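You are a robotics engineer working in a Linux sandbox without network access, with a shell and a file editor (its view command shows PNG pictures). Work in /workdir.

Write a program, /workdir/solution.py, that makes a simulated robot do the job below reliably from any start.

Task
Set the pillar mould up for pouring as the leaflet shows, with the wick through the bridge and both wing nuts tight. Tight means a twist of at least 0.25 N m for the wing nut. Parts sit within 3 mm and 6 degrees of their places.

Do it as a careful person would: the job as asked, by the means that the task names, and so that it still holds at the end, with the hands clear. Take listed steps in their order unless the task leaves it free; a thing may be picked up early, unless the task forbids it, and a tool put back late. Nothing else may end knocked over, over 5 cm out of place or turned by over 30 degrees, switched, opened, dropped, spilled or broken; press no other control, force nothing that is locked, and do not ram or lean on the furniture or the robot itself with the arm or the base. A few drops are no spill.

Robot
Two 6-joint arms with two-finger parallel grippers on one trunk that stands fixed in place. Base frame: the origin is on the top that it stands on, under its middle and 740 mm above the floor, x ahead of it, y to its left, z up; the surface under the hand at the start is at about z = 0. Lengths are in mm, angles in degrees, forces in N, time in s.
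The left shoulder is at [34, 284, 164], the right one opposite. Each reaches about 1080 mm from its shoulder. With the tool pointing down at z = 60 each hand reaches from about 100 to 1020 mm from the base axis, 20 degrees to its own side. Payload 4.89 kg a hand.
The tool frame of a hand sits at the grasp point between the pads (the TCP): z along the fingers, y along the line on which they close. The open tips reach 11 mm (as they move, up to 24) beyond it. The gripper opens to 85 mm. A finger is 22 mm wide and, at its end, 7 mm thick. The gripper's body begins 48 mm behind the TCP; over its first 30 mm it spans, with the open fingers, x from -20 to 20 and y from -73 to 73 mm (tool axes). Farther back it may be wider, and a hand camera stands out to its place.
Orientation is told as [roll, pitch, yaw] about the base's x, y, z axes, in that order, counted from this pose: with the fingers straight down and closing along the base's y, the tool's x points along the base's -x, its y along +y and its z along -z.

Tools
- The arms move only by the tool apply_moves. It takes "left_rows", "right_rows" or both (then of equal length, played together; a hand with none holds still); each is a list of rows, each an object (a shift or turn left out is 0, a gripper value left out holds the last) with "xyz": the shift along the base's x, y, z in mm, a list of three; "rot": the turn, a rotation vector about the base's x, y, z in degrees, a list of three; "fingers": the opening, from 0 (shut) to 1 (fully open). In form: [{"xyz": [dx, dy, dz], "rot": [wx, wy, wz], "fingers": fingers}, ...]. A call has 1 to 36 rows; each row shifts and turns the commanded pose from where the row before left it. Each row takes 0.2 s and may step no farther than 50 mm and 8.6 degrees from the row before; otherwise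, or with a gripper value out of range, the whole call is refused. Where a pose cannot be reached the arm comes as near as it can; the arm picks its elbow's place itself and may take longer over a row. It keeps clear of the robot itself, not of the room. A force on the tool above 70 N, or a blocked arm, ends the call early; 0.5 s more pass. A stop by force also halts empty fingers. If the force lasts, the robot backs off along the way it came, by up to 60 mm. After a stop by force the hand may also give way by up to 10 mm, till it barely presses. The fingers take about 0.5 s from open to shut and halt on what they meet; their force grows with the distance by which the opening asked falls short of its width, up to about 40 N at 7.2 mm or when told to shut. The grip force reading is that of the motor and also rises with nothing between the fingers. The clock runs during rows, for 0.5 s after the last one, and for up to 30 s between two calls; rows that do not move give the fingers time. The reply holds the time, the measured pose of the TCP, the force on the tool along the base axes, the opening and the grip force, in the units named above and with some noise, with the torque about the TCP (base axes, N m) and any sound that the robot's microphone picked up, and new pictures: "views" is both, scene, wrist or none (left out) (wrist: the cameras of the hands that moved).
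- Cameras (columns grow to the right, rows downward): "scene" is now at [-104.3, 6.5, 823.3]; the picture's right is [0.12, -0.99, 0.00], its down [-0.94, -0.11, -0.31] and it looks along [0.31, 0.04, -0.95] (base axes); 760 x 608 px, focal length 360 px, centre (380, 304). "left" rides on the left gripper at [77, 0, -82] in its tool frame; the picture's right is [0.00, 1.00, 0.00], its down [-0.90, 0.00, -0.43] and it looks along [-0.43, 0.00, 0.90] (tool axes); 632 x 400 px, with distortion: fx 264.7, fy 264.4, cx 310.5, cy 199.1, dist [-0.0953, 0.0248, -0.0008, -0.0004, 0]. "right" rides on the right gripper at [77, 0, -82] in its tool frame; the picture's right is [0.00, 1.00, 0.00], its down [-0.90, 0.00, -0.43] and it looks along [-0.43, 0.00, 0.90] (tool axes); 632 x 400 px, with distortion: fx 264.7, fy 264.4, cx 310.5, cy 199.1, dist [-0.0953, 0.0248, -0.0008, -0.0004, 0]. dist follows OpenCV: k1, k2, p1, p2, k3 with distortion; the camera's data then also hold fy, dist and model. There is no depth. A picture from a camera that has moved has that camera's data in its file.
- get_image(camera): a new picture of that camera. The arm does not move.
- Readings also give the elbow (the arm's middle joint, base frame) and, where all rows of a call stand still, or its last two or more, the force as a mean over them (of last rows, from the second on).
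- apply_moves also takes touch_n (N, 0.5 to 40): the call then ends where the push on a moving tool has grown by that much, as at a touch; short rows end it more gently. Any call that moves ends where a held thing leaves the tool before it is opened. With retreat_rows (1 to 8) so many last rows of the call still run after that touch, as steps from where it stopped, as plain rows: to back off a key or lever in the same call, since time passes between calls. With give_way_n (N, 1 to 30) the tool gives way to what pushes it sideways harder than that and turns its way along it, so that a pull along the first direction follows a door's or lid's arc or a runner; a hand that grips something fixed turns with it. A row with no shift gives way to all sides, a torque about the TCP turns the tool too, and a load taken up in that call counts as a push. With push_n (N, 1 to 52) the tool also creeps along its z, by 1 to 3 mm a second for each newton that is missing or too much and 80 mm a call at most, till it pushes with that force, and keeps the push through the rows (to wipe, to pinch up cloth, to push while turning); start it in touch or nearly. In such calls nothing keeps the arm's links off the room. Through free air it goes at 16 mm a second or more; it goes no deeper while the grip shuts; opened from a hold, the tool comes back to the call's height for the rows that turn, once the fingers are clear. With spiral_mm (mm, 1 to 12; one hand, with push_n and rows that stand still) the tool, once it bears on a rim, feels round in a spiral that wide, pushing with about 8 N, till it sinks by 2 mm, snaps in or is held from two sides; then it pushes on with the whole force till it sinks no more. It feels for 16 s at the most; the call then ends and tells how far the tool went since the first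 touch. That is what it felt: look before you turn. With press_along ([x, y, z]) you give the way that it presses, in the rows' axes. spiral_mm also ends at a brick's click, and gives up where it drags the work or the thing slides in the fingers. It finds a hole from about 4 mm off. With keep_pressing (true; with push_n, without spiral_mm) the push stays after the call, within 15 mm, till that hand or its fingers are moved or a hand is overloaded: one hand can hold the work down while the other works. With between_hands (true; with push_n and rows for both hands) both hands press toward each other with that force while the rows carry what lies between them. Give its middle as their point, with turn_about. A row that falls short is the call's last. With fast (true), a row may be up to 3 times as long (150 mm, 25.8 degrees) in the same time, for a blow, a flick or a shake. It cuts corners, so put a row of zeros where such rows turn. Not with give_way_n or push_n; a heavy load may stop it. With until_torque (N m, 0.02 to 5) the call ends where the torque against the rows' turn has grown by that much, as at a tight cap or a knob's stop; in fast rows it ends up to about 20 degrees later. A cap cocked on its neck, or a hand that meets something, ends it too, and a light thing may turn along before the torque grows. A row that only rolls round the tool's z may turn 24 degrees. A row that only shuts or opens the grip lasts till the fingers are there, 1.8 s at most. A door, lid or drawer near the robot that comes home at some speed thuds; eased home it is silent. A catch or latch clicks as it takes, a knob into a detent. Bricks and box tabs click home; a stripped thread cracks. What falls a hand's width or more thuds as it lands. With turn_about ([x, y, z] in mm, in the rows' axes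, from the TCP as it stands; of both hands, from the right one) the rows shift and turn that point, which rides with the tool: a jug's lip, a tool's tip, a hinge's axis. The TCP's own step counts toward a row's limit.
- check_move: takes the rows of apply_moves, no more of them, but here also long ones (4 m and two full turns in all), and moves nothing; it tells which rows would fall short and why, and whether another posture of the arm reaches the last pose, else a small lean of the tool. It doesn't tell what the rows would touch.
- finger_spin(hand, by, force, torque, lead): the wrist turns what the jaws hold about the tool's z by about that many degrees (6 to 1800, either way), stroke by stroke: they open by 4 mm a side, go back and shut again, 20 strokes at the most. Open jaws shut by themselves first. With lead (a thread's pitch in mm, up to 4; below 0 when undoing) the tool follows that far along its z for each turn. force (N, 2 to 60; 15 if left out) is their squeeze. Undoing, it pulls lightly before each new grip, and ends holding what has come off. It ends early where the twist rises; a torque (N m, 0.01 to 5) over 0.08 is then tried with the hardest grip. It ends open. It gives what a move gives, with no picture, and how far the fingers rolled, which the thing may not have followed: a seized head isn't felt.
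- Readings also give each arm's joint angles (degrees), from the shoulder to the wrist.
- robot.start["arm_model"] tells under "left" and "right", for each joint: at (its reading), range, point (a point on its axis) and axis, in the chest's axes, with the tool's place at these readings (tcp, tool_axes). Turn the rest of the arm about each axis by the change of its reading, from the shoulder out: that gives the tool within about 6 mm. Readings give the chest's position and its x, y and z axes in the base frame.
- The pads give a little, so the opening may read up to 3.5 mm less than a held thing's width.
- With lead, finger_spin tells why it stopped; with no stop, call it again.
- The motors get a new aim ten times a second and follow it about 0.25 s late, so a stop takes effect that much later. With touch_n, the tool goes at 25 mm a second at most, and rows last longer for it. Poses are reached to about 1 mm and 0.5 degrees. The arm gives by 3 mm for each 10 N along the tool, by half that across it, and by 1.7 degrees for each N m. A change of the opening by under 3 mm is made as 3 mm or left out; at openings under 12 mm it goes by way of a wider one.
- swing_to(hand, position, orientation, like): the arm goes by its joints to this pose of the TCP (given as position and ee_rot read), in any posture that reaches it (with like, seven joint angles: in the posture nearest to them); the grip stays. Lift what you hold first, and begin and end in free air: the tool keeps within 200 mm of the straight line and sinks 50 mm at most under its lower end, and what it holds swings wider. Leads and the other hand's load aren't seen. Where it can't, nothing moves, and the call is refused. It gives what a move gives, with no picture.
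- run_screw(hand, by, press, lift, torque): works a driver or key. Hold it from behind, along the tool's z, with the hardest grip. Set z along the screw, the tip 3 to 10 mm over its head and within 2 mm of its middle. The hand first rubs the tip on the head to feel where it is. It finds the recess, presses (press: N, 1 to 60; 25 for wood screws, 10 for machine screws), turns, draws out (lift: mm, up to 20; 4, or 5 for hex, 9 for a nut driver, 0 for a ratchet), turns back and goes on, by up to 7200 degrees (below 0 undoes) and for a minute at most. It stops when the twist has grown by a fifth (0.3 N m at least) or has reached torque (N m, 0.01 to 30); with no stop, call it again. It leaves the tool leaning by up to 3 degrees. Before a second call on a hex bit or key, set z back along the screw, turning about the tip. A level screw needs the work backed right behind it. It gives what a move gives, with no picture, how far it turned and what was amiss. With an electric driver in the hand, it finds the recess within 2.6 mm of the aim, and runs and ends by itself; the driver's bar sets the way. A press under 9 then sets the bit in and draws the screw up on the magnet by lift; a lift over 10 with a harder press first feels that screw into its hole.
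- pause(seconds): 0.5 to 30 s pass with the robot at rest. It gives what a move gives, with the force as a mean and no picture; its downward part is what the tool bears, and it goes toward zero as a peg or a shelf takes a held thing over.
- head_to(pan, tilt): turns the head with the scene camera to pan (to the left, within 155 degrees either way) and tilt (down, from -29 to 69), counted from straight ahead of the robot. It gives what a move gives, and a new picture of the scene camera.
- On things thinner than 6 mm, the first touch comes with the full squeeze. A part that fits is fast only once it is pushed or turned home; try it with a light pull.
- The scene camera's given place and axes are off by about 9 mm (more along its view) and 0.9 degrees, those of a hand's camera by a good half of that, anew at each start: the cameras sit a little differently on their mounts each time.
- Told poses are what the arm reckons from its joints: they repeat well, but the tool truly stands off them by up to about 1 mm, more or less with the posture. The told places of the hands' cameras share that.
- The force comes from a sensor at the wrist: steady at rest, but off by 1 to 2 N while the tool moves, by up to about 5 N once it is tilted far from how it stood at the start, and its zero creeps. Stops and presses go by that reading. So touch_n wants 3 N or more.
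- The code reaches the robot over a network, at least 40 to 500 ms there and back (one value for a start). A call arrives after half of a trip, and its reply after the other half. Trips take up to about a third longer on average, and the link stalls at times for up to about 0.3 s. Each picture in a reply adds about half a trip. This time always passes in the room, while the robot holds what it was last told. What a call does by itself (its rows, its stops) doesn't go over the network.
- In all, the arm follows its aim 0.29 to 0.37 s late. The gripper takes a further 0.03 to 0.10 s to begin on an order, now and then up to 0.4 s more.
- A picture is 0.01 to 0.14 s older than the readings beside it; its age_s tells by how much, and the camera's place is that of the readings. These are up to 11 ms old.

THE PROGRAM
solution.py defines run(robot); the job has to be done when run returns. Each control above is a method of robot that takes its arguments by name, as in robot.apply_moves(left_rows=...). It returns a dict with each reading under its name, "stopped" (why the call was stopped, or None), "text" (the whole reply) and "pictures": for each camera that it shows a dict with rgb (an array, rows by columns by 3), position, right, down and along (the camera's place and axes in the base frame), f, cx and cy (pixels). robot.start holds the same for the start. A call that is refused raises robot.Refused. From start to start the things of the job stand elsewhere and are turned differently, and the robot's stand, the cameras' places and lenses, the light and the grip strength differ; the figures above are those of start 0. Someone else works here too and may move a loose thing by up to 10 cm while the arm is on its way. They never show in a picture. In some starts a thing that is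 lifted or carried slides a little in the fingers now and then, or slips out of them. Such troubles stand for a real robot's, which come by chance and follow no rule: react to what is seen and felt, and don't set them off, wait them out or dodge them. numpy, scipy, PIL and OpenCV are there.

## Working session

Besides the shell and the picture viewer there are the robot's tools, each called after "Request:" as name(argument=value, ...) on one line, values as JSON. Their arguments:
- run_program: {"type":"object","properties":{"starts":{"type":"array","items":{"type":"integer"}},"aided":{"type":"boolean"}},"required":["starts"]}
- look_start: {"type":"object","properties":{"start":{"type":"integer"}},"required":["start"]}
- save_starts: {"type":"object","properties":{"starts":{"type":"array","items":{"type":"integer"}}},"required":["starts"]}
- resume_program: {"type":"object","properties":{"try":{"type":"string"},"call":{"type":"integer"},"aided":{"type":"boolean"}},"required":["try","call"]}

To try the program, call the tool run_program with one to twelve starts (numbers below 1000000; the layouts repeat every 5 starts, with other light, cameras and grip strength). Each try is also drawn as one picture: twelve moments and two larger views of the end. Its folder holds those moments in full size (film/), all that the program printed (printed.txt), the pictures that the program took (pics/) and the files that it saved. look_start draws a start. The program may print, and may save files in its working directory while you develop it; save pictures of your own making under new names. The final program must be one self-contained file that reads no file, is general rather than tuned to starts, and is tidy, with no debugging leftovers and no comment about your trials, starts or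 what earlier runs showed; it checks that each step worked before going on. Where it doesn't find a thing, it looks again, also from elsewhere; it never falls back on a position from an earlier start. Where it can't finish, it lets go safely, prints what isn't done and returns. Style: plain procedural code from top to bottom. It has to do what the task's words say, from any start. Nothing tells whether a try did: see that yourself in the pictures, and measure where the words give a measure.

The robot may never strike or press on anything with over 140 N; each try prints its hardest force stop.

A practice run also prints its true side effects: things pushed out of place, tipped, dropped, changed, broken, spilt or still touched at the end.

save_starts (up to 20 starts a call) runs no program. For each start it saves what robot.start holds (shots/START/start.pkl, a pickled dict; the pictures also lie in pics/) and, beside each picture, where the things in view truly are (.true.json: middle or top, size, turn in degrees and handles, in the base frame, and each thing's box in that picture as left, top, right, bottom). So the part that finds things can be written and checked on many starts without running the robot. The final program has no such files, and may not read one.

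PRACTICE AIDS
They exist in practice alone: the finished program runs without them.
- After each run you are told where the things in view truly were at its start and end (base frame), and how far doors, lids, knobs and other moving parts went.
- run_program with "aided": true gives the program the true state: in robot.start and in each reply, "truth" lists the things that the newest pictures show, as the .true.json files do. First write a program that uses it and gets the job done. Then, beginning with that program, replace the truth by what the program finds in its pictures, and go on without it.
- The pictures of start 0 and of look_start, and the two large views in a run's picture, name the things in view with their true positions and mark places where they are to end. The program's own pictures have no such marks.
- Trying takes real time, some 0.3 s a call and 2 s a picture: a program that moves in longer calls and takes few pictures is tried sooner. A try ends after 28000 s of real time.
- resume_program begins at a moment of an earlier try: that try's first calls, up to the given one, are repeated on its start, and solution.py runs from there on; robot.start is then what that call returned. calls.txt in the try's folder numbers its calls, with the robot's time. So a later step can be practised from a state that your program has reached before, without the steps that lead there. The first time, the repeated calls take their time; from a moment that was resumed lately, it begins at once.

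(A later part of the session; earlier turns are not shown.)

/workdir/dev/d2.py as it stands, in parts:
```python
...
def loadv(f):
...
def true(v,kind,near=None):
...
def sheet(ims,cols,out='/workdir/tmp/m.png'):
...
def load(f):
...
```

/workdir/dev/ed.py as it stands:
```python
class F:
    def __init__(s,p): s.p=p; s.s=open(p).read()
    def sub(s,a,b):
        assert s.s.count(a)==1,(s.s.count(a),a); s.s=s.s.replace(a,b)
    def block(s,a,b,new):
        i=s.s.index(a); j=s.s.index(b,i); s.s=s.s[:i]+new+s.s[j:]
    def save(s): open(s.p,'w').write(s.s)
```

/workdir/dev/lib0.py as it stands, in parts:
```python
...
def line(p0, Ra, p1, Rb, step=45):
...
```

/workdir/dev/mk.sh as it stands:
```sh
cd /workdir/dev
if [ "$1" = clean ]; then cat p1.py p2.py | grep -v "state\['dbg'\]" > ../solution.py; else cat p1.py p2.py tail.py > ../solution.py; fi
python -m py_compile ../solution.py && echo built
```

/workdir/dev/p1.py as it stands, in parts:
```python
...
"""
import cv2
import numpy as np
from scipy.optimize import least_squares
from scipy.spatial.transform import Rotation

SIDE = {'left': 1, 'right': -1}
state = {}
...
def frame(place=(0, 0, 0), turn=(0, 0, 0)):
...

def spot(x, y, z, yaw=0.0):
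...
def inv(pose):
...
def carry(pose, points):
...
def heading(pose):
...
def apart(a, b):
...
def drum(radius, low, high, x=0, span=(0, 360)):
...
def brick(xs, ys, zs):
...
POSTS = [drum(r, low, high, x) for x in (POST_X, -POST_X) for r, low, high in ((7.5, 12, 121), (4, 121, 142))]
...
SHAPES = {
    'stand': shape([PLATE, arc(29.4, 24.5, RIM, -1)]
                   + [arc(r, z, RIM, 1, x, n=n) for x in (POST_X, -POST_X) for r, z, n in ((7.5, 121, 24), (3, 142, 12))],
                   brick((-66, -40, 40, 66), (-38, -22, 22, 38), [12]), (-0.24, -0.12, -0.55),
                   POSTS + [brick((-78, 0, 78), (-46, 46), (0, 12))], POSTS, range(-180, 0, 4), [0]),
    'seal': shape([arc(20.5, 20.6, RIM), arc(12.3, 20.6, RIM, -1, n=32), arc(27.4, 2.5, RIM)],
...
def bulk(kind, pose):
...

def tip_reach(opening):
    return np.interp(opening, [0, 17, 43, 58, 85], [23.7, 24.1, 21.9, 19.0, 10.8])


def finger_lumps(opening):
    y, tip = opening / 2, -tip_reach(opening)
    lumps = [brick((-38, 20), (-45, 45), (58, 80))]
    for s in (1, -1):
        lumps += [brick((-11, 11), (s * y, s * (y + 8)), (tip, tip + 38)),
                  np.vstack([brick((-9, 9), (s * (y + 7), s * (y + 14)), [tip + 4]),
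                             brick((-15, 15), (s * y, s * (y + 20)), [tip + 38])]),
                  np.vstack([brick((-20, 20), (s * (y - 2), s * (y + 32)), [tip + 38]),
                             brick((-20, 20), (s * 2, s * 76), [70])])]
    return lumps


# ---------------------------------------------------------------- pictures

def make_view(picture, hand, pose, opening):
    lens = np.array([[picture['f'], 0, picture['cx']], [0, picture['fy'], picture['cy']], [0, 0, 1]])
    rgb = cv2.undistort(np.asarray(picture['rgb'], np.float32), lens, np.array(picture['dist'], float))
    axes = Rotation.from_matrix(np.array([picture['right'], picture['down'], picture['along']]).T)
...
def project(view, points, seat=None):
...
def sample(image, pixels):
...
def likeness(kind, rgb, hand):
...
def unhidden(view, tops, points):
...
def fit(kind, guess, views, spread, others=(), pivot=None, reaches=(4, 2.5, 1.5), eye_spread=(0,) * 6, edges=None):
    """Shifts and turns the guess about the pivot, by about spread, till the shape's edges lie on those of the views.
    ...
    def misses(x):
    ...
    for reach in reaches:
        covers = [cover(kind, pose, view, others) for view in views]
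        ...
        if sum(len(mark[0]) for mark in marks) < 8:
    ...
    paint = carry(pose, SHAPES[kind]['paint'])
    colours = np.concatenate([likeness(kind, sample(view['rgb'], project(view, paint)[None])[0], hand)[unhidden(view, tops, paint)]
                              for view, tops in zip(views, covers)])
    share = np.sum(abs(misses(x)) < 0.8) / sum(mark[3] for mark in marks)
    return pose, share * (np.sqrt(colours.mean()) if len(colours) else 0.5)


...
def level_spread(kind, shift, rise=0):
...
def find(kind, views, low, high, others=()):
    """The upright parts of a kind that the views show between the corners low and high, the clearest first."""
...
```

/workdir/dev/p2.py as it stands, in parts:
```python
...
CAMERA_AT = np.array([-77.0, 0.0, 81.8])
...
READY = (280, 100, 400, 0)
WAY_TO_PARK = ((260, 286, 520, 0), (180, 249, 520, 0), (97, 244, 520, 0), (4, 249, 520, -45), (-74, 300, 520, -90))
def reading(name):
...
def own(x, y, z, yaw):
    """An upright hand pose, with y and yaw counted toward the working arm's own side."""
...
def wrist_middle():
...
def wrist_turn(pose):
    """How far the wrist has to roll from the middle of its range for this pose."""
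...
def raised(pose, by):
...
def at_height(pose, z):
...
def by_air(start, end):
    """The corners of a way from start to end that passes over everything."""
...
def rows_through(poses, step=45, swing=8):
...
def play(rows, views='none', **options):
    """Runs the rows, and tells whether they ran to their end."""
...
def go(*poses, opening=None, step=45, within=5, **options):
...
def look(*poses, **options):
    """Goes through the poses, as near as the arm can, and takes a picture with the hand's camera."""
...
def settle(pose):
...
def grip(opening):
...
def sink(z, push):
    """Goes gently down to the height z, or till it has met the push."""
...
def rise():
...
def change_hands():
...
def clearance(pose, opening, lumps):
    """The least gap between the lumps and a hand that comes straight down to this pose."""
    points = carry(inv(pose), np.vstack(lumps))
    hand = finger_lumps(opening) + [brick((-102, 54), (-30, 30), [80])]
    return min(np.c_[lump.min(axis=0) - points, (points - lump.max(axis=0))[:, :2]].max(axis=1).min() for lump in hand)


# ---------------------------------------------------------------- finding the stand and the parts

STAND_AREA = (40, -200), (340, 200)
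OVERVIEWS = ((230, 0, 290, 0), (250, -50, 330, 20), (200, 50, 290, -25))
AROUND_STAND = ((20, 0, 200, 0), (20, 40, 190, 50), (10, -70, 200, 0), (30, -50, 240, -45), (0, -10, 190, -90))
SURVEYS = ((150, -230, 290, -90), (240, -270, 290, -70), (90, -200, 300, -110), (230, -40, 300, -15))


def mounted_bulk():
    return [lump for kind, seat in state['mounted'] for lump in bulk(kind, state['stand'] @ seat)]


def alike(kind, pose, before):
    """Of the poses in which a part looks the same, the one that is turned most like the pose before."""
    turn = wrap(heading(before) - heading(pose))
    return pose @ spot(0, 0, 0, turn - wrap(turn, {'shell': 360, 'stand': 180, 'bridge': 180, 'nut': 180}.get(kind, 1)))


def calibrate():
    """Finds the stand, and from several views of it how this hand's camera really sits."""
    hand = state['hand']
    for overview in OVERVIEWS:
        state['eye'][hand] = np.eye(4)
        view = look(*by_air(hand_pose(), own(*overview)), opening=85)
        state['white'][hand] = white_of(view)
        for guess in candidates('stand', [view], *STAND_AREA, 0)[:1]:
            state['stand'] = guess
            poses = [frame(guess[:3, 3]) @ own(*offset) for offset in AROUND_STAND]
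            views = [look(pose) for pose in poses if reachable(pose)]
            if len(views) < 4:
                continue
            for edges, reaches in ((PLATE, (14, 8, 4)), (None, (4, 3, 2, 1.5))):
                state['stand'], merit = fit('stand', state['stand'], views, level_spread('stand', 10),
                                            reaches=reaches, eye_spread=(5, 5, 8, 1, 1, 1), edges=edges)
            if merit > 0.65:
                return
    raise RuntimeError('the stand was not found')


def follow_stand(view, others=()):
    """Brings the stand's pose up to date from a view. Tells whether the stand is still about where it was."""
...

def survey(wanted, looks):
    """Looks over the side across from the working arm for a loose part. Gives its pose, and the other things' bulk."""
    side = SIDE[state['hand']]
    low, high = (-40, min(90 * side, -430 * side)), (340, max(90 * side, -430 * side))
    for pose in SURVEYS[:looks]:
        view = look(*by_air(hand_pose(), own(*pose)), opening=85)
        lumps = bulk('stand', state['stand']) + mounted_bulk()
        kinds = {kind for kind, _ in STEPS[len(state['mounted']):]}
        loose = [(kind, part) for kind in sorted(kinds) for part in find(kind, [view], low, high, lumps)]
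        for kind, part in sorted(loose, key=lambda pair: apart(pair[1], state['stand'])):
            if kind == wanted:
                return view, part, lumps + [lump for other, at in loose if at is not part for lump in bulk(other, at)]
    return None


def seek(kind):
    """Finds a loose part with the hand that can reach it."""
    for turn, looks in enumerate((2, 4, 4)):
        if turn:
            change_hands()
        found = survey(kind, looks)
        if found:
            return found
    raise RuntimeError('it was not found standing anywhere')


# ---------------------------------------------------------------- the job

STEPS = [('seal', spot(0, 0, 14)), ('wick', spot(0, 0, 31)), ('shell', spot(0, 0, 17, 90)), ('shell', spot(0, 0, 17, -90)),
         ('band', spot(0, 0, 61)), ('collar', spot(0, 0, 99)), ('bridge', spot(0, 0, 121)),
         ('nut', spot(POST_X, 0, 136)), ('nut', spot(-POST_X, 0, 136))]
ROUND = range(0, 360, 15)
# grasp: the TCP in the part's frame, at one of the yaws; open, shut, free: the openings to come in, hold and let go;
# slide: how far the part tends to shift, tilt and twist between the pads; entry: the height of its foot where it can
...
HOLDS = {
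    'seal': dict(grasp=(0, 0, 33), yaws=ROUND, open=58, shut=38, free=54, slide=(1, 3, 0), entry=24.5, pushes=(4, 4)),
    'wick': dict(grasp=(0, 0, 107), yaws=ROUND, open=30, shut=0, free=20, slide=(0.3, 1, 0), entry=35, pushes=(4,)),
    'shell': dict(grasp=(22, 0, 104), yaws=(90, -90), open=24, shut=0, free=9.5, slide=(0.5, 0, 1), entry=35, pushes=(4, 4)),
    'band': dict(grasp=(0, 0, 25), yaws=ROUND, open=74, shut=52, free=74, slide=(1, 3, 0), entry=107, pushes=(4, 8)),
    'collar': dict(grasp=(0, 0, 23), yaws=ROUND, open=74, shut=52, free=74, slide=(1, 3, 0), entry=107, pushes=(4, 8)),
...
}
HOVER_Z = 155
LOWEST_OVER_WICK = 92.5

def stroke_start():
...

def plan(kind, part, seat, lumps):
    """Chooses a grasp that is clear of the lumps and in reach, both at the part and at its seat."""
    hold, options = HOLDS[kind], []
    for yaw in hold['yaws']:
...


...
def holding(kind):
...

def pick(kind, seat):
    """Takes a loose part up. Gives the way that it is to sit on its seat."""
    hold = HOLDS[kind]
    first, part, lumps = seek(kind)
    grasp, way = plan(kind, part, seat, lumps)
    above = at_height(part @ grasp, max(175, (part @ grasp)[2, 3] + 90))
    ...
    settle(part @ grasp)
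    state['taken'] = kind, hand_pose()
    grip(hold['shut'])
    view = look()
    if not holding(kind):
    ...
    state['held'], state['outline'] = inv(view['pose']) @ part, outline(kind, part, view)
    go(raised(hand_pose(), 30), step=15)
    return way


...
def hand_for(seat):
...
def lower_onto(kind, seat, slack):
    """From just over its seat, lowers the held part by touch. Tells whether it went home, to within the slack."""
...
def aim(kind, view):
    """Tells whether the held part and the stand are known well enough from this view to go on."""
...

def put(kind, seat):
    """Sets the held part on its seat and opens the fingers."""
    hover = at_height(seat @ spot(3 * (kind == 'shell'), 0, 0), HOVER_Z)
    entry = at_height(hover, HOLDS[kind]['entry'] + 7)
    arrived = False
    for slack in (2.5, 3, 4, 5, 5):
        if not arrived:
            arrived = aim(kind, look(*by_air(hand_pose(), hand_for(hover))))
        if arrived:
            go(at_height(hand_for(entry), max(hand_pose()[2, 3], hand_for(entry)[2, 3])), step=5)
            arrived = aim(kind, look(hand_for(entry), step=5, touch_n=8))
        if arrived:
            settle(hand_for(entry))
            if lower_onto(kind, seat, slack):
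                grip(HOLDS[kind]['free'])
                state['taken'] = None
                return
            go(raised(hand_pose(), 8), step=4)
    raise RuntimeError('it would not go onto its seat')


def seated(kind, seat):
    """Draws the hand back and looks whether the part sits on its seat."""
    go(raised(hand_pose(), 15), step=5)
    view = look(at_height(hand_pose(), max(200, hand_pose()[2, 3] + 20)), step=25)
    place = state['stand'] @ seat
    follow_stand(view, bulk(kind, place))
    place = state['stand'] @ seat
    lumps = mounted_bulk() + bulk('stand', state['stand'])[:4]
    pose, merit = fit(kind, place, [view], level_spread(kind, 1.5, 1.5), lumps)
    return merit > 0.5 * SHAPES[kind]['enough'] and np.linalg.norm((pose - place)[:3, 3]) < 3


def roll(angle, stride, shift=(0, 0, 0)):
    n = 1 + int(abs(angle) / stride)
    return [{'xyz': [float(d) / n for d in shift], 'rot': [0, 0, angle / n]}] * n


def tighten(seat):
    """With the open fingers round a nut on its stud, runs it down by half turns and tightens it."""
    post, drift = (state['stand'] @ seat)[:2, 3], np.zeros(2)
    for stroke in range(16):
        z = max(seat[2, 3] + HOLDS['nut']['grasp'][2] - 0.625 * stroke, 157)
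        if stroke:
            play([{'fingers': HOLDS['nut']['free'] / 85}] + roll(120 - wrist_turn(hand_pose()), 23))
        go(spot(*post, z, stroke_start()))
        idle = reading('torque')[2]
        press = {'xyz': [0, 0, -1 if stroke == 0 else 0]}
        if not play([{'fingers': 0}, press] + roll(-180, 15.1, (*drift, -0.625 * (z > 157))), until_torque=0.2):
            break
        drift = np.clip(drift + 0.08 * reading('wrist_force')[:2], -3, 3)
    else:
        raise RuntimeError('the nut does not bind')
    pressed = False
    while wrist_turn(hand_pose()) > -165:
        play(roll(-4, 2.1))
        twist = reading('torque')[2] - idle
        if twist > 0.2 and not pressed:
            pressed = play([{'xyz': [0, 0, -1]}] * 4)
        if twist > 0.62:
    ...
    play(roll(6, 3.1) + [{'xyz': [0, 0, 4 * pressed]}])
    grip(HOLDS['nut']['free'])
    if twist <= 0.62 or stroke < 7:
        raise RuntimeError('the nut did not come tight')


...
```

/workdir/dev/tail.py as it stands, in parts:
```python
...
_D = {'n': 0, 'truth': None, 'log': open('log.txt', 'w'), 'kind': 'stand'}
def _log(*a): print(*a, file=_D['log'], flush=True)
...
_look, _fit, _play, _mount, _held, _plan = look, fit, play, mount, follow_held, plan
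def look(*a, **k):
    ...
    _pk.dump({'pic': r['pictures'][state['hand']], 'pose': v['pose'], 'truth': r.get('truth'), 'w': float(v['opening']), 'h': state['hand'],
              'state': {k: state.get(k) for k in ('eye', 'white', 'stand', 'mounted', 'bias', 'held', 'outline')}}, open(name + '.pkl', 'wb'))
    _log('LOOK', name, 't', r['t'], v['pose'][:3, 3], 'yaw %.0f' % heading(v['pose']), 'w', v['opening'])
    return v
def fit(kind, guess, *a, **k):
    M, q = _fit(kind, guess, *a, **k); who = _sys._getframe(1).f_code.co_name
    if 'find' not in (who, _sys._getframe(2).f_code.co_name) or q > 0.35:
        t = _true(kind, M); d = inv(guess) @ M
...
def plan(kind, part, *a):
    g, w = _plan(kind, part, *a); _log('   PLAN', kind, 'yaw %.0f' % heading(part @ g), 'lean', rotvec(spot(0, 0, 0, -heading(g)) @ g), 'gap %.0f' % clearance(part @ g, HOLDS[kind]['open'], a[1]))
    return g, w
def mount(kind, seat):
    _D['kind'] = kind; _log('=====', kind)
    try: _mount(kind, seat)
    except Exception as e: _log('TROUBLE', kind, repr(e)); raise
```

View /workdir/tmp/m.png

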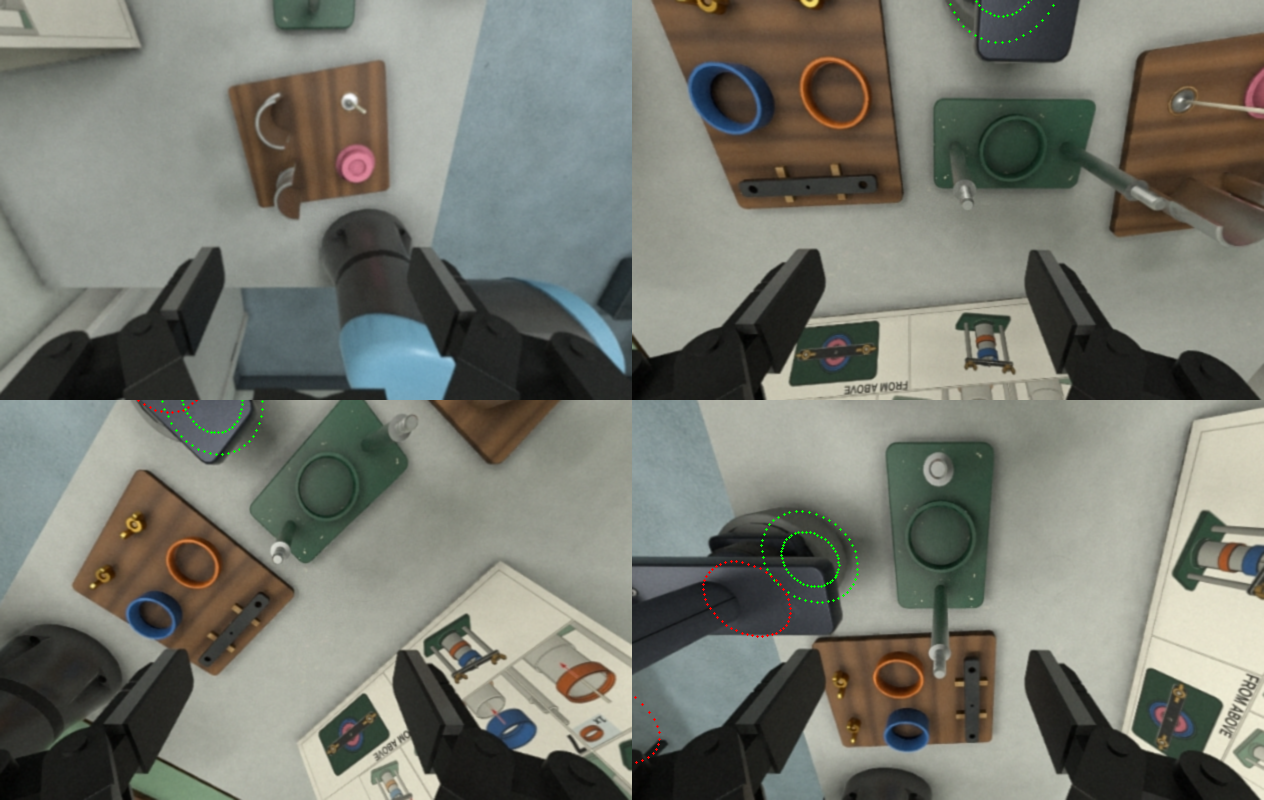

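```bash
cd /workdir/dev; cp p1.py p1_v2.py; cp p2.py p2_v2.py; python - <<'E'
import pickle
d=pickle.load(open('/workdir/shots/0/start.pkl','rb'))
m=d['arm_model']['left']; print(str(m)[:900])
E
cat > /tmp/e.py <<'E'
from ed import F
f=F('p1.py')
f.sub("""import cv2
import numpy as np
from scipy.optimize import least_squares
""","""from collections import Counter
from contextlib import suppress

import cv2
import numpy as np
from scipy.ndimage import gaussian_filter, grey_dilation
from scipy.optimize import least_squares
from scipy.sparse import csr_matrix
from scipy.sparse.csgraph import dijkstra
""")
f.sub("POSTS + [brick((-78, 0, 78), (-46, 46), (0, 12))], POSTS,","POSTS + [brick((-78, 0, 78), (-46, 46), (0, 12)), drum(33, 12, 25)], POSTS,")
f.sub("""    colours = np.concatenate([likeness(kind, sample(view['rgb'], project(view, paint)[None])[0], hand)[unhidden(view, tops, paint)]
                              for view, tops in zip(views, covers)])
    share = np.sum(abs(misses(x)) < 0.8) / sum(mark[3] for mark in marks)
    return pose, share * (np.sqrt(colours.mean()) if len(colours) else 0.5)
""","""    colours = np.concatenate([likeness(kind, sample(view['rgb'], project(view, paint)[None])[0], hand) for view in views])
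    in_sight = np.concatenate([unhidden(view, tops, paint) for view, tops in zip(views, covers)])
    share = np.sum(abs(misses(x)) < 0.8) / sum(mark[3] for mark in marks)
    return pose, share * np.sqrt(colours[in_sight].mean() if in_sight.any() else np.percentile(colours, 80))
""")
f.sub("""def tip_reach(opening):""","""def height(lumps):
    return max(lump[:, 2].max() for lump in lumps)


def tip_reach(opening):""")
f.sub("""    return lumps


# ---------------------------------------------------------------- pictures""","""    return lumps


def hand_lumps(opening):
    return finger_lumps(opening) + [brick((-102, 54), (-30, 30), (80, 120))]


# ---------------------------------------------------------------- pictures""")
f.save()

f=F('p2.py')
f.sub("""    hand = finger_lumps(opening) + [brick((-102, 54), (-30, 30), [80])]
    return min(np.c_[lump.min(axis=0) - points, (points - lump.max(axis=0))[:, :2]].max(axis=1).min() for lump in hand)
""","""    return min(np.c_[lump.min(axis=0) - points, (points - lump.max(axis=0))[:, :2]].max(axis=1).min()
               for lump in hand_lumps(opening))


# ---------------------------------------------------------------- carrying low over the table

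PACE = 5
# The robot's mast and arm bases, and the room at the back that is left to the leaflet.
KEEP_OUT = ([brick((-100, 55), (-35, 35), (0, 115)), drum(30, 0, 600)]
            + [carry(spot(34, y, 0), drum(80, 0, 300)) for y in (420, -420)]
            + [brick((315 + z // 2, 700), (-600, 600), (0, z)) for z in range(30, 300, 30)])


def cells(points, corner):
    return np.int32(np.round((points[..., :2] - corner) / PACE))


def relief(lumps, ground, margin, corner, size):
    \"\"\"A map by x and y of the heights that have to be cleared, with each lump widened by the margin.\"\"\"
    heights = np.full(size, ground, np.float32)
    for lump in sorted(lumps, key=lambda lump: height([lump])):
        cv2.fillConvexPoly(heights, cv2.convexHull(cells(lump, corner)[:, ::-1].copy()), float(max(ground, height([lump]))))
    return cv2.dilate(heights, cv2.getStructuringElement(cv2.MORPH_ELLIPSE, (2 * margin // PACE + 1,) * 2))


def cloud(lumps):
    \"\"\"Points all through the lumps.\"\"\"
    t = np.linspace(0, 1, 11)[:, None, None, None]
    return np.unique(np.vstack([(t * lump + (1 - t) * lump[:, None]).reshape(-1, 3) for lump in lumps]).round(), axis=0)


def least_heights(heights, body):
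    \"\"\"For each place of the map, how high the body has to be held to clear it.\"\"\"
    at = -cells(body, 0)
    reach = abs(at).max()
    depths = np.full((2 * reach + 1,) * 2, -1e4)
    np.maximum.at(depths, tuple((at + reach).T), -body[:, 2])
    return grey_dilation(heights, footprint=depths > -1e4, structure=depths, mode='nearest')


def cheapest_way(toll, start, goal):
    \"\"\"The cells from start to goal through a grid by yaw, x and y with the least toll in all.\"\"\"
    index = np.arange(toll.size).reshape(toll.shape)
    toll = np.pad(toll[1:-1, 1:-1, 1:-1], 1, constant_values=1e6).ravel()
    steps = np.array([(1, 0, 0), (0, 1, 0), (0, 0, 1), (0, 1, 1), (0, 1, -1)])
    a = np.tile(index.ravel(), len(steps))
    b = np.concatenate([np.roll(index, step, (0, 1, 2)).ravel() for step in steps])
    costs = np.repeat(np.linalg.norm(steps, axis=1), index.size) * (toll[a] + toll[b]) + 8 * abs(toll[a] - toll[b])
    _, onward = dijkstra(csr_matrix((costs, (a, b))), False, index[tuple(goal)], return_predecessors=True)
    way = [index[tuple(start)]]
    while onward[way[-1]] >= 0:
        way.append(onward[way[-1]])
    return np.array(np.unravel_index(way, index.shape)).T


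def low_way(kind, goal):
    \"\"\"The corners of a way to over the goal on which the held part stays as low as the other things allow.\"\"\"
    start = hand_pose()
    lean = inv(spot(*start[:3, 3], heading(start))) @ start
    body = carry(lean, cloud(hand_lumps(reading('gripper_width')) + bulk(kind, state['held'])))
    ends = np.array([start[:2, 3], goal[:2, 3]])
    corner = ends.min(axis=0) - 150
    heights = relief(standing_bulk() + KEEP_OUT, state['ground'], 12, corner, cells(ends.max(axis=0) + 150, corner))
    rolls = np.array([wrist_turn(start), wrist_turn(goal)])
    grid = np.arange(max(rolls.min() - 60, -170), min(rolls.max() + 60, 170), 8)
    needs = 8 + np.array([least_heights(heights, carry(spot(0, 0, 0, wrist_middle() + roll), body)) for roll in grid])
    turns = [1 + np.argmin(abs(grid[1:-1] - roll)) for roll in rolls]
    toll = 1 + np.maximum(needs - needs.min(), gaussian_filter(needs - needs.min(), 1)) / 15
    way = cheapest_way(toll, *np.c_[turns, cells(ends, corner)])
    poses = [start, *(spot(*corner + PACE * cell[1:], 0, wrist_middle() + grid[cell[0]]) @ lean for cell in way[3:-1:3]), goal]
    levels = [needs[tuple(way[3 * i:3 * i + 4].T)].max() for i in range(len(poses) - 1)]
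    return [at_height(pose, z) for z, pair in zip(levels, zip(poses, poses[1:])) for pose in pair]


def bring(kind, goal):
    \"\"\"Carries the held part, slowly and by touch, to over the goal.\"\"\"
    way = low_way(kind, goal)
    if not reachable(*way[::4], way[-1]):
        way = by_air(hand_pose(), way[-1])
    rows = [row for row in rows_through(way, 22) if np.linalg.norm([*row['xyz'], *row.get('rot', [])]) > 0.5]
    if not play(rows, touch_n=10):
        raise RuntimeError('the arm was stopped on its way: ' + state['reply']['stopped'])
""")
f.sub("""def alike(kind""","""def standing_bulk():
    return bulk('stand', state['stand']) + mounted_bulk() + state['loose']


def alike(kind""")
f.block("def survey(","# ---------------------------------------------------------------- the job",'''def survey(wanted, looks):
    """Looks over the side across from the working arm for a loose part. Gives the view and the part's pose.

    Notes the bulk of the other loose parts, and the height of those that it didn't see.
    """
    side = SIDE[state['hand']]
    low, high = (-40, min(90 * side, -430 * side)), (340, max(90 * side, -430 * side))
    left_to_do = Counter(kind for kind, _ in STEPS[len(state['mounted']):])
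    for place in SURVEYS[:looks]:
        view = look_from(place)
        lumps = bulk('stand', state['stand']) + mounted_bulk()
        loose = [(kind, part) for kind in left_to_do for part in find(kind, [view], low, high, lumps)]
        for kind, part in sorted(loose, key=lambda pair: apart(pair[1], state['stand'])):
            if kind == wanted:
                unseen = left_to_do - Counter(other for other, _ in loose)
                state['ground'] = BOARD_Z + max([8] + [height(SHAPES[other]['bulk']) for other in unseen])
                state['loose'] = [lump for other, at in loose if at is not part for lump in bulk(other, at)]
                return view, part
    return None


def seek(kind, looks):
    """Finds a loose part with the hand that can reach it."""
    found = survey(kind, looks)
    if not found:
        change_hands()
        found = survey(kind, len(SURVEYS))
    if not found:
        raise RuntimeError('it was not found standing anywhere')
    return found


''')
f.sub("""def mounted_bulk():""","""def look_from(place):
    \"\"\"Takes a picture from one of the overviews or surveys, and keeps the first one from there to compare with.\"\"\"
    view = look(*by_air(hand_pose(), own(*place)), opening=85)
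    state['earlier'].setdefault((state['hand'], place), view)
    return view


def mounted_bulk():""")
f.sub("view = look(*by_air(hand_pose(), own(*overview)), opening=85)\n        state['white']","view = look_from(overview)\n        state['white']")
f.sub("STAND_AREA = ","BOARD_Z = 12\nSTAND_AREA = ")
f.sub("HOVER_Z = 155\n","NUT_DOWN_Z = 129\n")
f.sub('''def plan(kind, part, seat, lumps):
    """Chooses a grasp that is clear of the lumps and in reach, both at the part and at its seat."""
    hold, options = HOLDS[kind], []''','''def plan(kind, part, seat):
    """Chooses a grasp that is clear of the other things and in reach, both at the part and at its seat."""
    hold, lumps, options = HOLDS[kind], standing_bulk(), []''')
f.sub("def pick(kind, seat):","def pick(kind, seat, looks):")
f.sub("""    first, part, lumps = seek(kind)
    grasp, way = plan(kind, part, seat, lumps)""","""    first, part = seek(kind, looks)
    grasp, way = plan(kind, part, seat)""")
f.sub("""    go(raised(hand_pose(), 30), step=15)
""","")
f.sub("""    state['taken'] = kind, hand_pose()
    grip(hold['shut'])
    view = look()""","""    state['taken'], state['held'] = (kind, hand_pose()), inv(grasp)
    grip(hold['shut'])
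    view = look()""")
f.block("def put(","def roll(",'''def put(kind, seat):
    """Sets the held part on its seat and opens the fingers. A shell comes in from its own side."""
    beside, entry = (at_height(seat @ spot(gap * (kind == 'shell'), 0, 0), HOLDS[kind]['entry'] + 7) for gap in (25, 3))
    arrived = False
    for slack in (2.5, 3, 4, 5, 5):
        if not arrived:
            bring(kind, hand_for(beside))
            arrived = aim(kind, look())
        if arrived:
            go(at_height(hand_for(entry), max(hand_pose()[2, 3], hand_for(entry)[2, 3])), step=5)
            arrived = aim(kind, look(hand_for(entry), step=5, touch_n=8))
        if arrived:
            settle(hand_for(entry))
            if lower_onto(kind, seat, slack):
                grip(HOLDS[kind]['free'])
                state['taken'], state['half turns'] = None, 0
                return
            go(raised(hand_pose(), 8), step=4)
    raise RuntimeError('it would not go onto its seat')


def seated(kind, seat):
    """Draws the hand back and looks, if need be from several sides, whether the part sits on its seat."""
    go(raised(hand_pose(), 15), step=5)
    seats = [seat]
    if kind == 'nut':
        seats = [at_height(seat, z) @ spot(0, 0, 0, yaw) for z in (NUT_DOWN_Z, seat[2, 3]) for yaw in range(0, 180, 15)]
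    middle = (state['stand'] @ seat)[:2, 3]
    yaws = [heading(hand_pose()), *(wrist_middle() + turn for turn in (-50, 50))]
    for yaw in yaws:
        view = look(*by_air(hand_pose(), spot(*middle, 200, yaw)), step=25)
        follow_stand(view, bulk(kind, state['stand'] @ seat))
        lumps = mounted_bulk() + [carry(state['stand'], post) for post in POSTS]
        places = [state['stand'] @ way for way in seats]
        fits = [fit(kind, place, [view], level_spread(kind, 1.5, 1.5), lumps) for place in places]
        for place, (pose, merit) in zip(places, fits):
            if merit > 0.8 * SHAPES[kind]['enough'] and np.linalg.norm((pose - place)[:3, 3]) < 3:
                return True
    return False


''')
f.block("def tighten(","    pressed = False",'''def tighten(seat):
    """Runs a nut on its stud down by half turns and tightens it."""
    post, drift, free = (state['stand'] @ seat)[:2, 3], np.zeros(2), HOLDS['nut']['free']
    for stroke in range(16):
        z = max(seat[2, 3] + HOLDS['nut']['grasp'][2] - 0.625 * state['half turns'], 157)
        if stroke:
            play([{'fingers': free / 85}] + roll(120 - wrist_turn(hand_pose()), 23))
        elif apart(hand_pose(), state['stand'] @ seat) > 8 or hand_pose()[2, 3] > z + 10:
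            go(*by_air(hand_pose(), spot(*post, z + 30, stroke_start())), opening=free)
            sink(z, 6)
        go(spot(*post, z, stroke_start()))
        idle = reading('torque')[2]
        press = {'xyz': [0, 0, -1 if stroke == 0 else 0]}
        if not play([{'fingers': 0}, press] + roll(-180, 15.1, (*drift, -0.625 * (z > 157))), until_torque=0.2):
            break
        state['half turns'] += 1
        drift = np.clip(drift + 0.08 * reading('wrist_force')[:2], -3, 3)
    else:
        grip(free)
        raise RuntimeError('the nut does not bind')
''')
f.s=f.s[:f.s.index("    grip(HOLDS['nut']['free'])\n    if twist")]+'''    grip(free)
    if twist <= 0.62 or state['half turns'] < 7:
        raise RuntimeError('the nut did not come tight')
    print(f'nut: tightened to {twist:.2f} N m')


def let_go():
    """Puts whatever the hand holds back where it was taken from, and draws the hand up."""
    if state['taken'] and holding(state['taken'][0]):
        kind, pose = state['taken']
        bring(kind, pose)
        sink(pose[2, 3] - 4, 4)
        grip(HOLDS[kind]['open'])
    state['taken'] = None
    rise()


def mount(kind, seat):
    """Does one step of the leaflet. After a trouble it looks at how things stand and goes on from there."""
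    state['half turns'] = 0
    for attempt in range(7):
        try:
            if attempt:
                let_go()
            if not (attempt and seated(kind, seat)):
                put(kind, pick(kind, seat, len(SURVEYS) if attempt else 2))
            if kind == 'nut':
                tighten(seat)
            if not seated(kind, seat):
                raise RuntimeError('it does not sit on its seat')
            state['mounted'].append((kind, seat))
            return
        except (RuntimeError, state['robot'].Refused) as trouble:
            print(f'{kind}: {trouble}')
    raise RuntimeError(f'the {kind} could not be mounted')


def get_ready():
    """Brings the hands away from the wall, and lets each find the stand. Ends with the left arm parked."""
    for hand in ('left', 'right'):
        state['hand'] = hand
        state['bias'][hand] = carry(hand_pose(), CAMERA_AT) - state['robot'].start['pictures'][hand]['position']
        play([{'xyz': [-5, 0, 8]}] * 4, touch_n=10)
        go(at_height(spot(-40, 0, 0) @ hand_pose(), 400))
    go(*(own(*corner) for corner in WAY_TO_PARK))
    state['hand'] = 'left'
    go(own(*READY))
    calibrate()
    change_hands()
    calibrate()


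def run(robot):
    state.update(robot=robot, reply=robot.start, bias={}, eye={}, white={}, earlier={}, mounted=[], loose=[], taken=None)
    try:
        get_ready()
        for kind, seat in STEPS:
            mount(kind, seat)
        print('The mould is set up and both wing nuts are tight.')
    except (RuntimeError, robot.Refused) as trouble:
        print(f'Stopped: {trouble}. Not done:', ', '.join(kind for kind, _ in STEPS[len(state['mounted']):]))
    with suppress(RuntimeError, robot.Refused):
        let_go()
        go(own(*READY), opening=85)
'''
f.save()

f=F('tail.py')
f.sub("'bias', 'held', 'outline')","'bias', 'held', 'outline', 'loose', 'ground')")
f.sub("clearance(part @ g, HOLDS[kind]['open'], a[1])","clearance(part @ g, HOLDS[kind]['open'], standing_bulk())")
f.sub("if 'find' not in (who, _sys._getframe(2).f_code.co_name) or q > 0.35:","if not {'find', 'seated', 'find_fallen'} & {who, _sys._getframe(2).f_code.co_name} or q > 0.35:")
f.sub("""    try: _mount(kind, seat)
    except Exception as e: _log('TROUBLE', kind, repr(e)); raise
""","""    _mount(kind, seat)
_print, _low, _reach = print, low_way, reachable
def print(*a, **k):
    _print(*a, **k)
    if 'file' not in k and 'tightened' not in str(a[0]): _print('TROUBLE (', *a, file=_D['log'], flush=True)
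def low_way(kind, goal):
    w = _low(kind, goal); foot = [round((p @ state['held'])[2, 3]) for p in w[::2]]
    _log('   WAY', kind, 'ground', state['ground'], foot); return w
def reachable(*p):
    ok = _reach(*p)
    if not ok and _sys._getframe(1).f_code.co_name == 'bring': _log('   WAY unreachable')
    return ok
""")
f.save()
E
PYTHONPATH=. python /tmp/e.py && sh mk.sh
cat > t23.py <<'E'
from d2 import *
exec(open('p2.py').read())
ims=[]
for s in sys.argv[1:]:
    fs=sorted(glob.glob(f'/workdir/runs/030_start{s}/*.pkl'))
    im=np.zeros((920,480,3),np.uint8)
    px=lambda p:(int(round(p[0]+60)),int(round(460-p[1])))
    for i,f in enumerate(fs):
        if f.endswith('_put.pkl') and fs[i-1].endswith('_pick.pkl'):
            kind=os.path.basename(f).split('_')[1]
            a=load(fs[i-1]); sv=loadv(next(g for g in fs[:i][::-1] if 'survey' in g)); b=load(f); state['hand']=b['hand']
            n=len(state['mounted']); part=a['pose']@state['held']
            loose=[(k,p) for k in set(k for k,_ in STEPS[n:]) for p in true(sv,k) if apart(p,part)>20 and apart(p,state['stand'])>90]
            state['loose']=[l for k,p in loose for l in bulk(k,p)]; state['ground']=34 if n<4 else 20
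            hand_pose=lambda:a['pose']; reading=lambda n:a['opening']
            goal=b['pose']
            if kind=='shell': goal=state['stand']@STEPS[n][1]@spot(25,0,0)@inv(state['held'])
            t=time.time(); w=low_way(kind,goal); t=time.time()-t
            print(s,kind,'%.1fs'%t,'yaw %.0f %.0f'%(heading(w[0]),heading(w[-1])),[round((p@state['held'])[2,3]) for p in w[::2]])
            if n in (0,4):
                for l in standing_bulk()+KEEP_OUT[:5]: cv2.polylines(im,[cv2.convexHull(np.int32([px(p) for p in l]))],True,(150,150,150))
            col=[(200,100,255),(255,255,255),(255,255,0),(200,200,100),(0,140,255),(255,80,0),(0,255,0),(0,255,255),(0,200,200)][n]
            for p,q in zip(w[::2],w[1::2]): cv2.line(im,px((p@state['held'])[:,3]),px((q@state['held'])[:,3]),col,1+2*int((p@state['held'])[2,3]>60))
    ims.append(im)
sheet(ims,len(ims))
E
python t23.py 20 21 22
```

```text
{'at': [10.7, 1.28, 0.0, 94.44, 95.73, 89.97, 10.72], 'range': [[-170.0, 170.0], [-95.0, 112.0], [0.0, 0.0], [2.0, 164.0], [-66.0, 273.0], [-170.0, 170.0], [-175.0, 175.0]], 'point': [[60.0, 420.0, 0.0], [34.4, 284.4, 0.0], [34.4, 284.4, 0.0], [68.0, 411.4, 424.9], [451.3, 338.9, 385.8], [427.7, 214.1, 385.8], [526.0, 195.5, 285.9]], 'axis': [[0.0, 0.0, -1.0], [0.1857, 0.9826, 0.0], [0.0, 0.0, 0.0], [0.1857, 0.9826, 0.0], [-0.1857, -0.9826, 0.0], [0.9826, -0.1857, 0.0002], [-0.0001, 0.0005, 1.0]], 'slides': [False, False, False, False, False, False, False], 'tcp': [526.0, 195.4, 143.8], 'tool_axes': [[-1.0, -0.0003, -0.0001], [-0.0003, 1.0, -0.0005], [0.0001, -0.0005, -1.0]]}
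built
20 seal 1.2s yaw 150 54 [42, 42, 42, 42, 42, 42, 42, 42, 42, 42, 42, 42, 42, 42, 42, 42, 42, 42, 42, 42, 46, 51, 58, 58, 58, 58, 58, 58, 79]
20 wick 0.4s yaw 90 54 [42, 42, 42, 42, 42, 42, 42, 42, 42, 42, 42, 43, 43, 43, 43]
20 shell 0.3s yaw 94 97 [42, 42, 42, 42, 42, 42, 42, 42, 42, 42, 42, 43, 43]
20 shell 1.2s yaw 94 -83 [42, 42, 42, 42, 42, 42, 42, 42, 42, 42, 42, 42, 42, 42, 42, 42, 42, 42, 42, 42, 42, 42, 42, 43, 43, 43]
20 band 0.8s yaw -120 -85 [28, 28, 28, 28, 28, 28, 28, 55, 91, 106, 140, 144, 150, 150, 146]
20 collar 0.6s yaw -120 -85 [28, 28, 28, 28, 28, 28, 28, 28, 28, 28, 28, 28, 28, 28, 80, 107, 120, 145, 150, 150, 146]
20 bridge 0.4s yaw -83 -85 [28, 28, 28, 28, 28, 28, 28, 28, 28, 28, 28, 28, 34, 79, 97, 128, 129, 150, 150, 150]
20 nut 0.9s yaw -83 63 [28, 28, 28, 28, 28, 28, 28, 28, 28, 28, 28, 28, 28, 45, 98, 149, 150, 150]
20 nut 1.1s yaw -83 63 [28, 28, 28, 28, 28, 28, 28, 28, 28, 28, 28, 28, 28, 28, 28, 28, 28, 28, 28, 28, 28, 28, 28, 28, 28, 28, 28, 28, 28, 28, 28, 28, 28, 28, 28, 28, 31, 31, 53, 53, 135, 150, 150]
21 seal 0.4s yaw 90 81 [42, 42, 42, 42, 42, 42, 42, 42, 42, 42, 42, 42, 42, 42, 42, 42, 42, 42, 42, 42, 42, 42, 42, 42, 42, 42, 42, 42, 42, 47, 59, 59, 59, 59, 101]
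21 wick 0.4s yaw 90 81 [42, 42, 42, 42, 42, 42, 42, 42, 42, 42, 42, 43, 43, 43, 43]
21 shell 0.5s yaw 70 123 [43, 43, 43, 43, 43, 43, 43, 43, 43, 43, 43, 43, 43]
21 shell 1.0s yaw 71 -59 [42, 42, 42, 42, 42, 42, 42, 42, 42, 42, 42, 42, 42, 42, 42, 42, 42, 42, 42, 42, 42, 43, 43, 43, 43, 42, 43, 43]
21 band 0.5s yaw -120 -57 [29, 29, 29, 29, 29, 29, 29, 29, 29, 51, 71, 109, 140, 146, 147, 147]
21 collar 0.5s yaw -90 -57 [28, 28, 28, 28, 28, 28, 28, 28, 28, 28, 28, 28, 28, 28, 73, 87, 111, 138, 146, 146, 146]
21 bridge 0.6s yaw -84 -57 [28, 28, 28, 28, 28, 28, 28, 28, 28, 33, 50, 67, 89, 127, 140, 150, 150]
21 nut 1.4s yaw -84 63 [28, 28, 28, 28, 28, 28, 28, 28, 28, 28, 28, 28, 28, 28, 28, 44, 44, 135, 150, 150]
21 nut 1.1s yaw -84 63 [202, 28, 28, 28, 28, 28, 28, 28, 28, 28, 28, 28, 28, 28, 28, 28, 28, 28, 28, 28, 28, 31, 89, 96, 106, 106, 148, 150, 150]
22 seal 0.7s yaw 60 48 [42, 42, 42, 42, 42, 42, 42, 42, 42, 42, 42, 42, 42, 42, 42, 42, 58, 58, 58, 64, 64, 58, 58, 42, 42, 42, 42, 42, 42, 42, 42, 42, 42, 42, 58, 58, 80]
22 wick 0.6s yaw 90 48 [42, 42, 42, 42, 42, 42, 42, 42, 42, 42, 42, 43, 43, 43]
22 shell 0.4s yaw 99 91 [42, 42, 42, 42, 42, 42, 42, 42, 42, 42, 43, 43, 43]
22 shell 1.1s yaw 99 -88 [42, 42, 42, 42, 42, 42, 42, 42, 42, 42, 42, 42, 42, 42, 42, 42, 42, 42, 42, 42, 42, 42, 150, 150, 450, 455]
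22 band 0.5s yaw -45 -90 [28, 28, 45, 45, 45, 129, 150, 150, 150, 150, 150, 150, 150]
22 collar 0.5s yaw -45 -89 [28, 28, 28, 32, 36, 36, 36, 36, 36, 36, 36, 32, 28, 28, 28, 28, 47, 73, 111, 138, 146, 146, 146, 146]
22 bridge 0.4s yaw -87 -89 [28, 28, 28, 28, 28, 28, 28, 28, 28, 33, 76, 89, 129, 140, 150, 150, 150]
22 nut 1.0s yaw -87 63 [29, 29, 29, 29, 29, 29, 29, 29, 29, 29, 29, 48, 48, 129, 150, 151]
22 nut 1.5s yaw -87 62 [28, 28, 28, 28, 28, 28, 28, 28, 28, 28, 28, 28, 28, 28, 28, 28, 28, 28, 28, 28, 28, 28, 28, 28, 28, 28, 28, 28, 28, 28, 28, 28, 28, 31, 44, 53, 53, 137, 150, 150]
```

View /workdir/tmp/m.png

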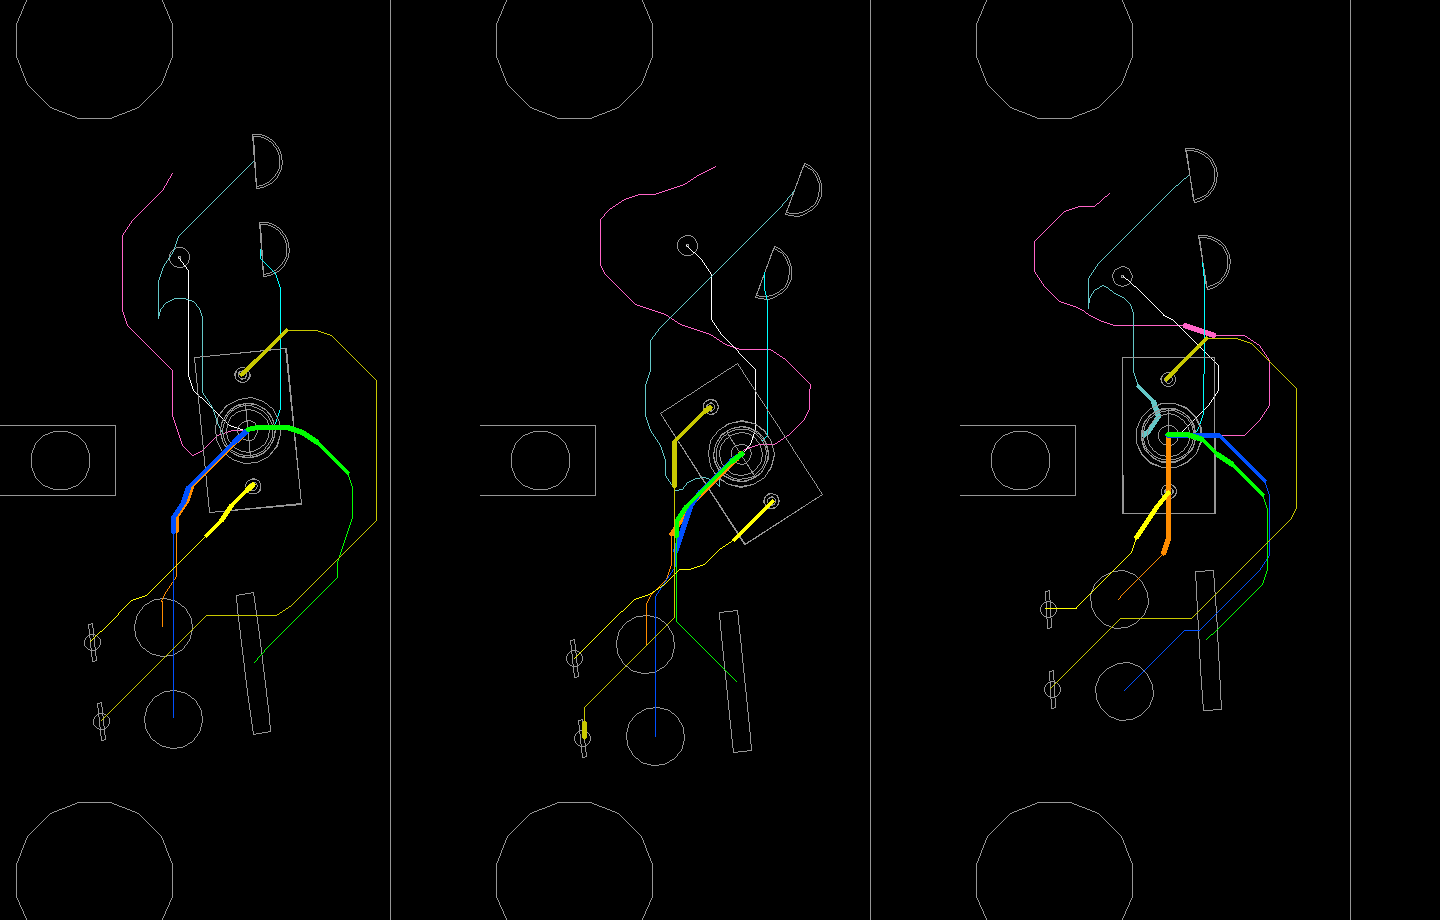

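```bash
cd /workdir/dev; cat > x3.py <<'E'
def run(robot):
    state.update(robot=robot, reply=robot.start, bias={}, eye={}, white={}, earlier={}, mounted=[], loose=[], taken=None)
    calibrate_ = globals()['calibrate']; globals()['calibrate'] = lambda: None
    get_ready()
    go(spot(200, 20, 280, -90), opening=6)
    print('mast', [(x, reachable(spot(x, 20, 280, -90), spot(x, 20, 147, -90))) for x in (110, 100, 95, 90, 85, 80, 70)])
    go(spot(200, 20, 280, 60), opening=40)
    for yaw in (60, 90, 135):
        print('yaw', yaw)
        for y in (320, 260, 200, 140, 80):
            print(y, ''.join('#' if reachable(spot(x, y, 280, yaw), spot(x, y, 75, yaw)) else '.' for x in (0, 25, 50, 75, 100, 125)))
    for (x, y) in ((260, 20), (200, 130), (150, 240)):
        print('lean at', x, y)
        for lean in (-60, -45, -25, 25, 45, 60):
            out = ''
            for yaw in range(-90, 211, 30):
                p = spot(x, y, 35, yaw) @ frame(turn=(0, lean, 0))
                out += '#' if reachable(at_height(p, 280), p) else '.'
            print(lean, out)
E
cat p1.py p2.py x3.py > ../solution.py
```

```text
(no output)
```

Request:
run_program(starts=[4], aided=true)

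```text
start 4: the program ran to its end; ended at 72 s after 306 calls; force stops 0; side effects: none; picture: runs/034_start4/film.png
truly, at the start (base frame, mm): mould stand middle [143.0, 19.0, 71.0], turned -90.0 degrees; pink mould seal middle [151.0, 292.0, 23.0], turned -103.0 degrees; long wick middle [132.0, 210.0, 66.0], turned -103.0 degrees; mould shell middle [246.0, 277.0, 57.0], turned -103.0 degrees; mould shell middle [226.0, 191.0, 57.0], turned -103.0 degrees; orange clamp band middle [91.0, -157.0, 20.0], turned -74.0 degrees; blue pouring collar middle [116.0, -246.0, 23.0], turned -74.0 degrees; wick bridge middle [186.0, -178.0, 24.0], turned -74.0 degrees; wing nut middle [23.0, -183.0, 22.0], turned -74.0 degrees; wing nut middle [46.0, -260.0, 22.0], turned -74.0 degrees; pillar mould leaflet middle [462.0, 125.0, 133.0], turned -81.0 degrees
truly, at the end (base frame, mm): mould stand middle [143.0, 19.0, 71.0], turned -90.0 degrees; pink mould seal middle [151.0, 292.0, 23.0], turned -103.0 degrees; long wick middle [132.0, 210.0, 66.0], turned -103.0 degrees; mould shell middle [246.0, 277.0, 57.0], turned -103.0 degrees; mould shell middle [226.0, 191.0, 57.0], turned -103.0 degrees; orange clamp band middle [91.0, -157.0, 20.0], turned -74.0 degrees; blue pouring collar middle [116.0, -246.0, 23.0], turned -74.0 degrees; wick bridge middle [186.0, -178.0, 24.0], turned -74.0 degrees; wing nut middle [23.0, -183.0, 22.0], turned -74.0 degrees; wing nut middle [46.0, -260.0, 22.0], turned -74.0 degrees; pillar mould leaflet middle [462.0, 125.0, 133.0], turned -81.0 degrees; shell board middle [193.0, 244.0, 7.0], turned -103.0 degrees; collar board middle [111.0, -199.0, 11.0], turned -74.0 degrees
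mast [(110, True), (100, True), (95, True), (90, True), (85, True), (80, True), (70, True)]
yaw 60
320 ......
260 ..####
200 ######
140 ..####
80 ...###
yaw 90
320 ......
260 ..####
200 ######
140 ..####
80 .#####
yaw 135
320 ......
260 .#####
200 ######
140 ..####
80 .#####
lean at 260 20
-60 ###.#######
-45 ###########
-25 ###########
25 ###########
45 ###########
60 #########.#
lean at 200 130
-60 #.#..######
-45 ###..######
-25 ###########
25 ###########
45 #########..
60 #######.#..
lean at 150 240
-60 ...#..#####
-45 ...#..#####
-25 #.#########
25 ###########
45 #####....#.
60 #####....#.
```

```bash
cd /workdir/dev; cat > /tmp/e.py <<'E'
from ed import F
f=F('p2.py')
f.block("# The robot's mast and arm bases","def cells(","""# The foot of the robot's mast, its arm bases, the table's near edge, and the room that is left to the leaflet.
KEEP_OUT = ([brick((-100, 55), (-35, 35), (0, 115)), brick((-200, 10), (-600, 600), (0, 45))]
            + [carry(spot(60, y, 0), drum(80, 0, 70)) for y in (420, -420)]
            + [brick((315 + z // 2, 700), (-600, 600), (0, z)) for z in range(30, 300, 30)])


""")
f.save()
E
PYTHONPATH=. python /tmp/e.py && sh mk.sh
```

```text
built
```

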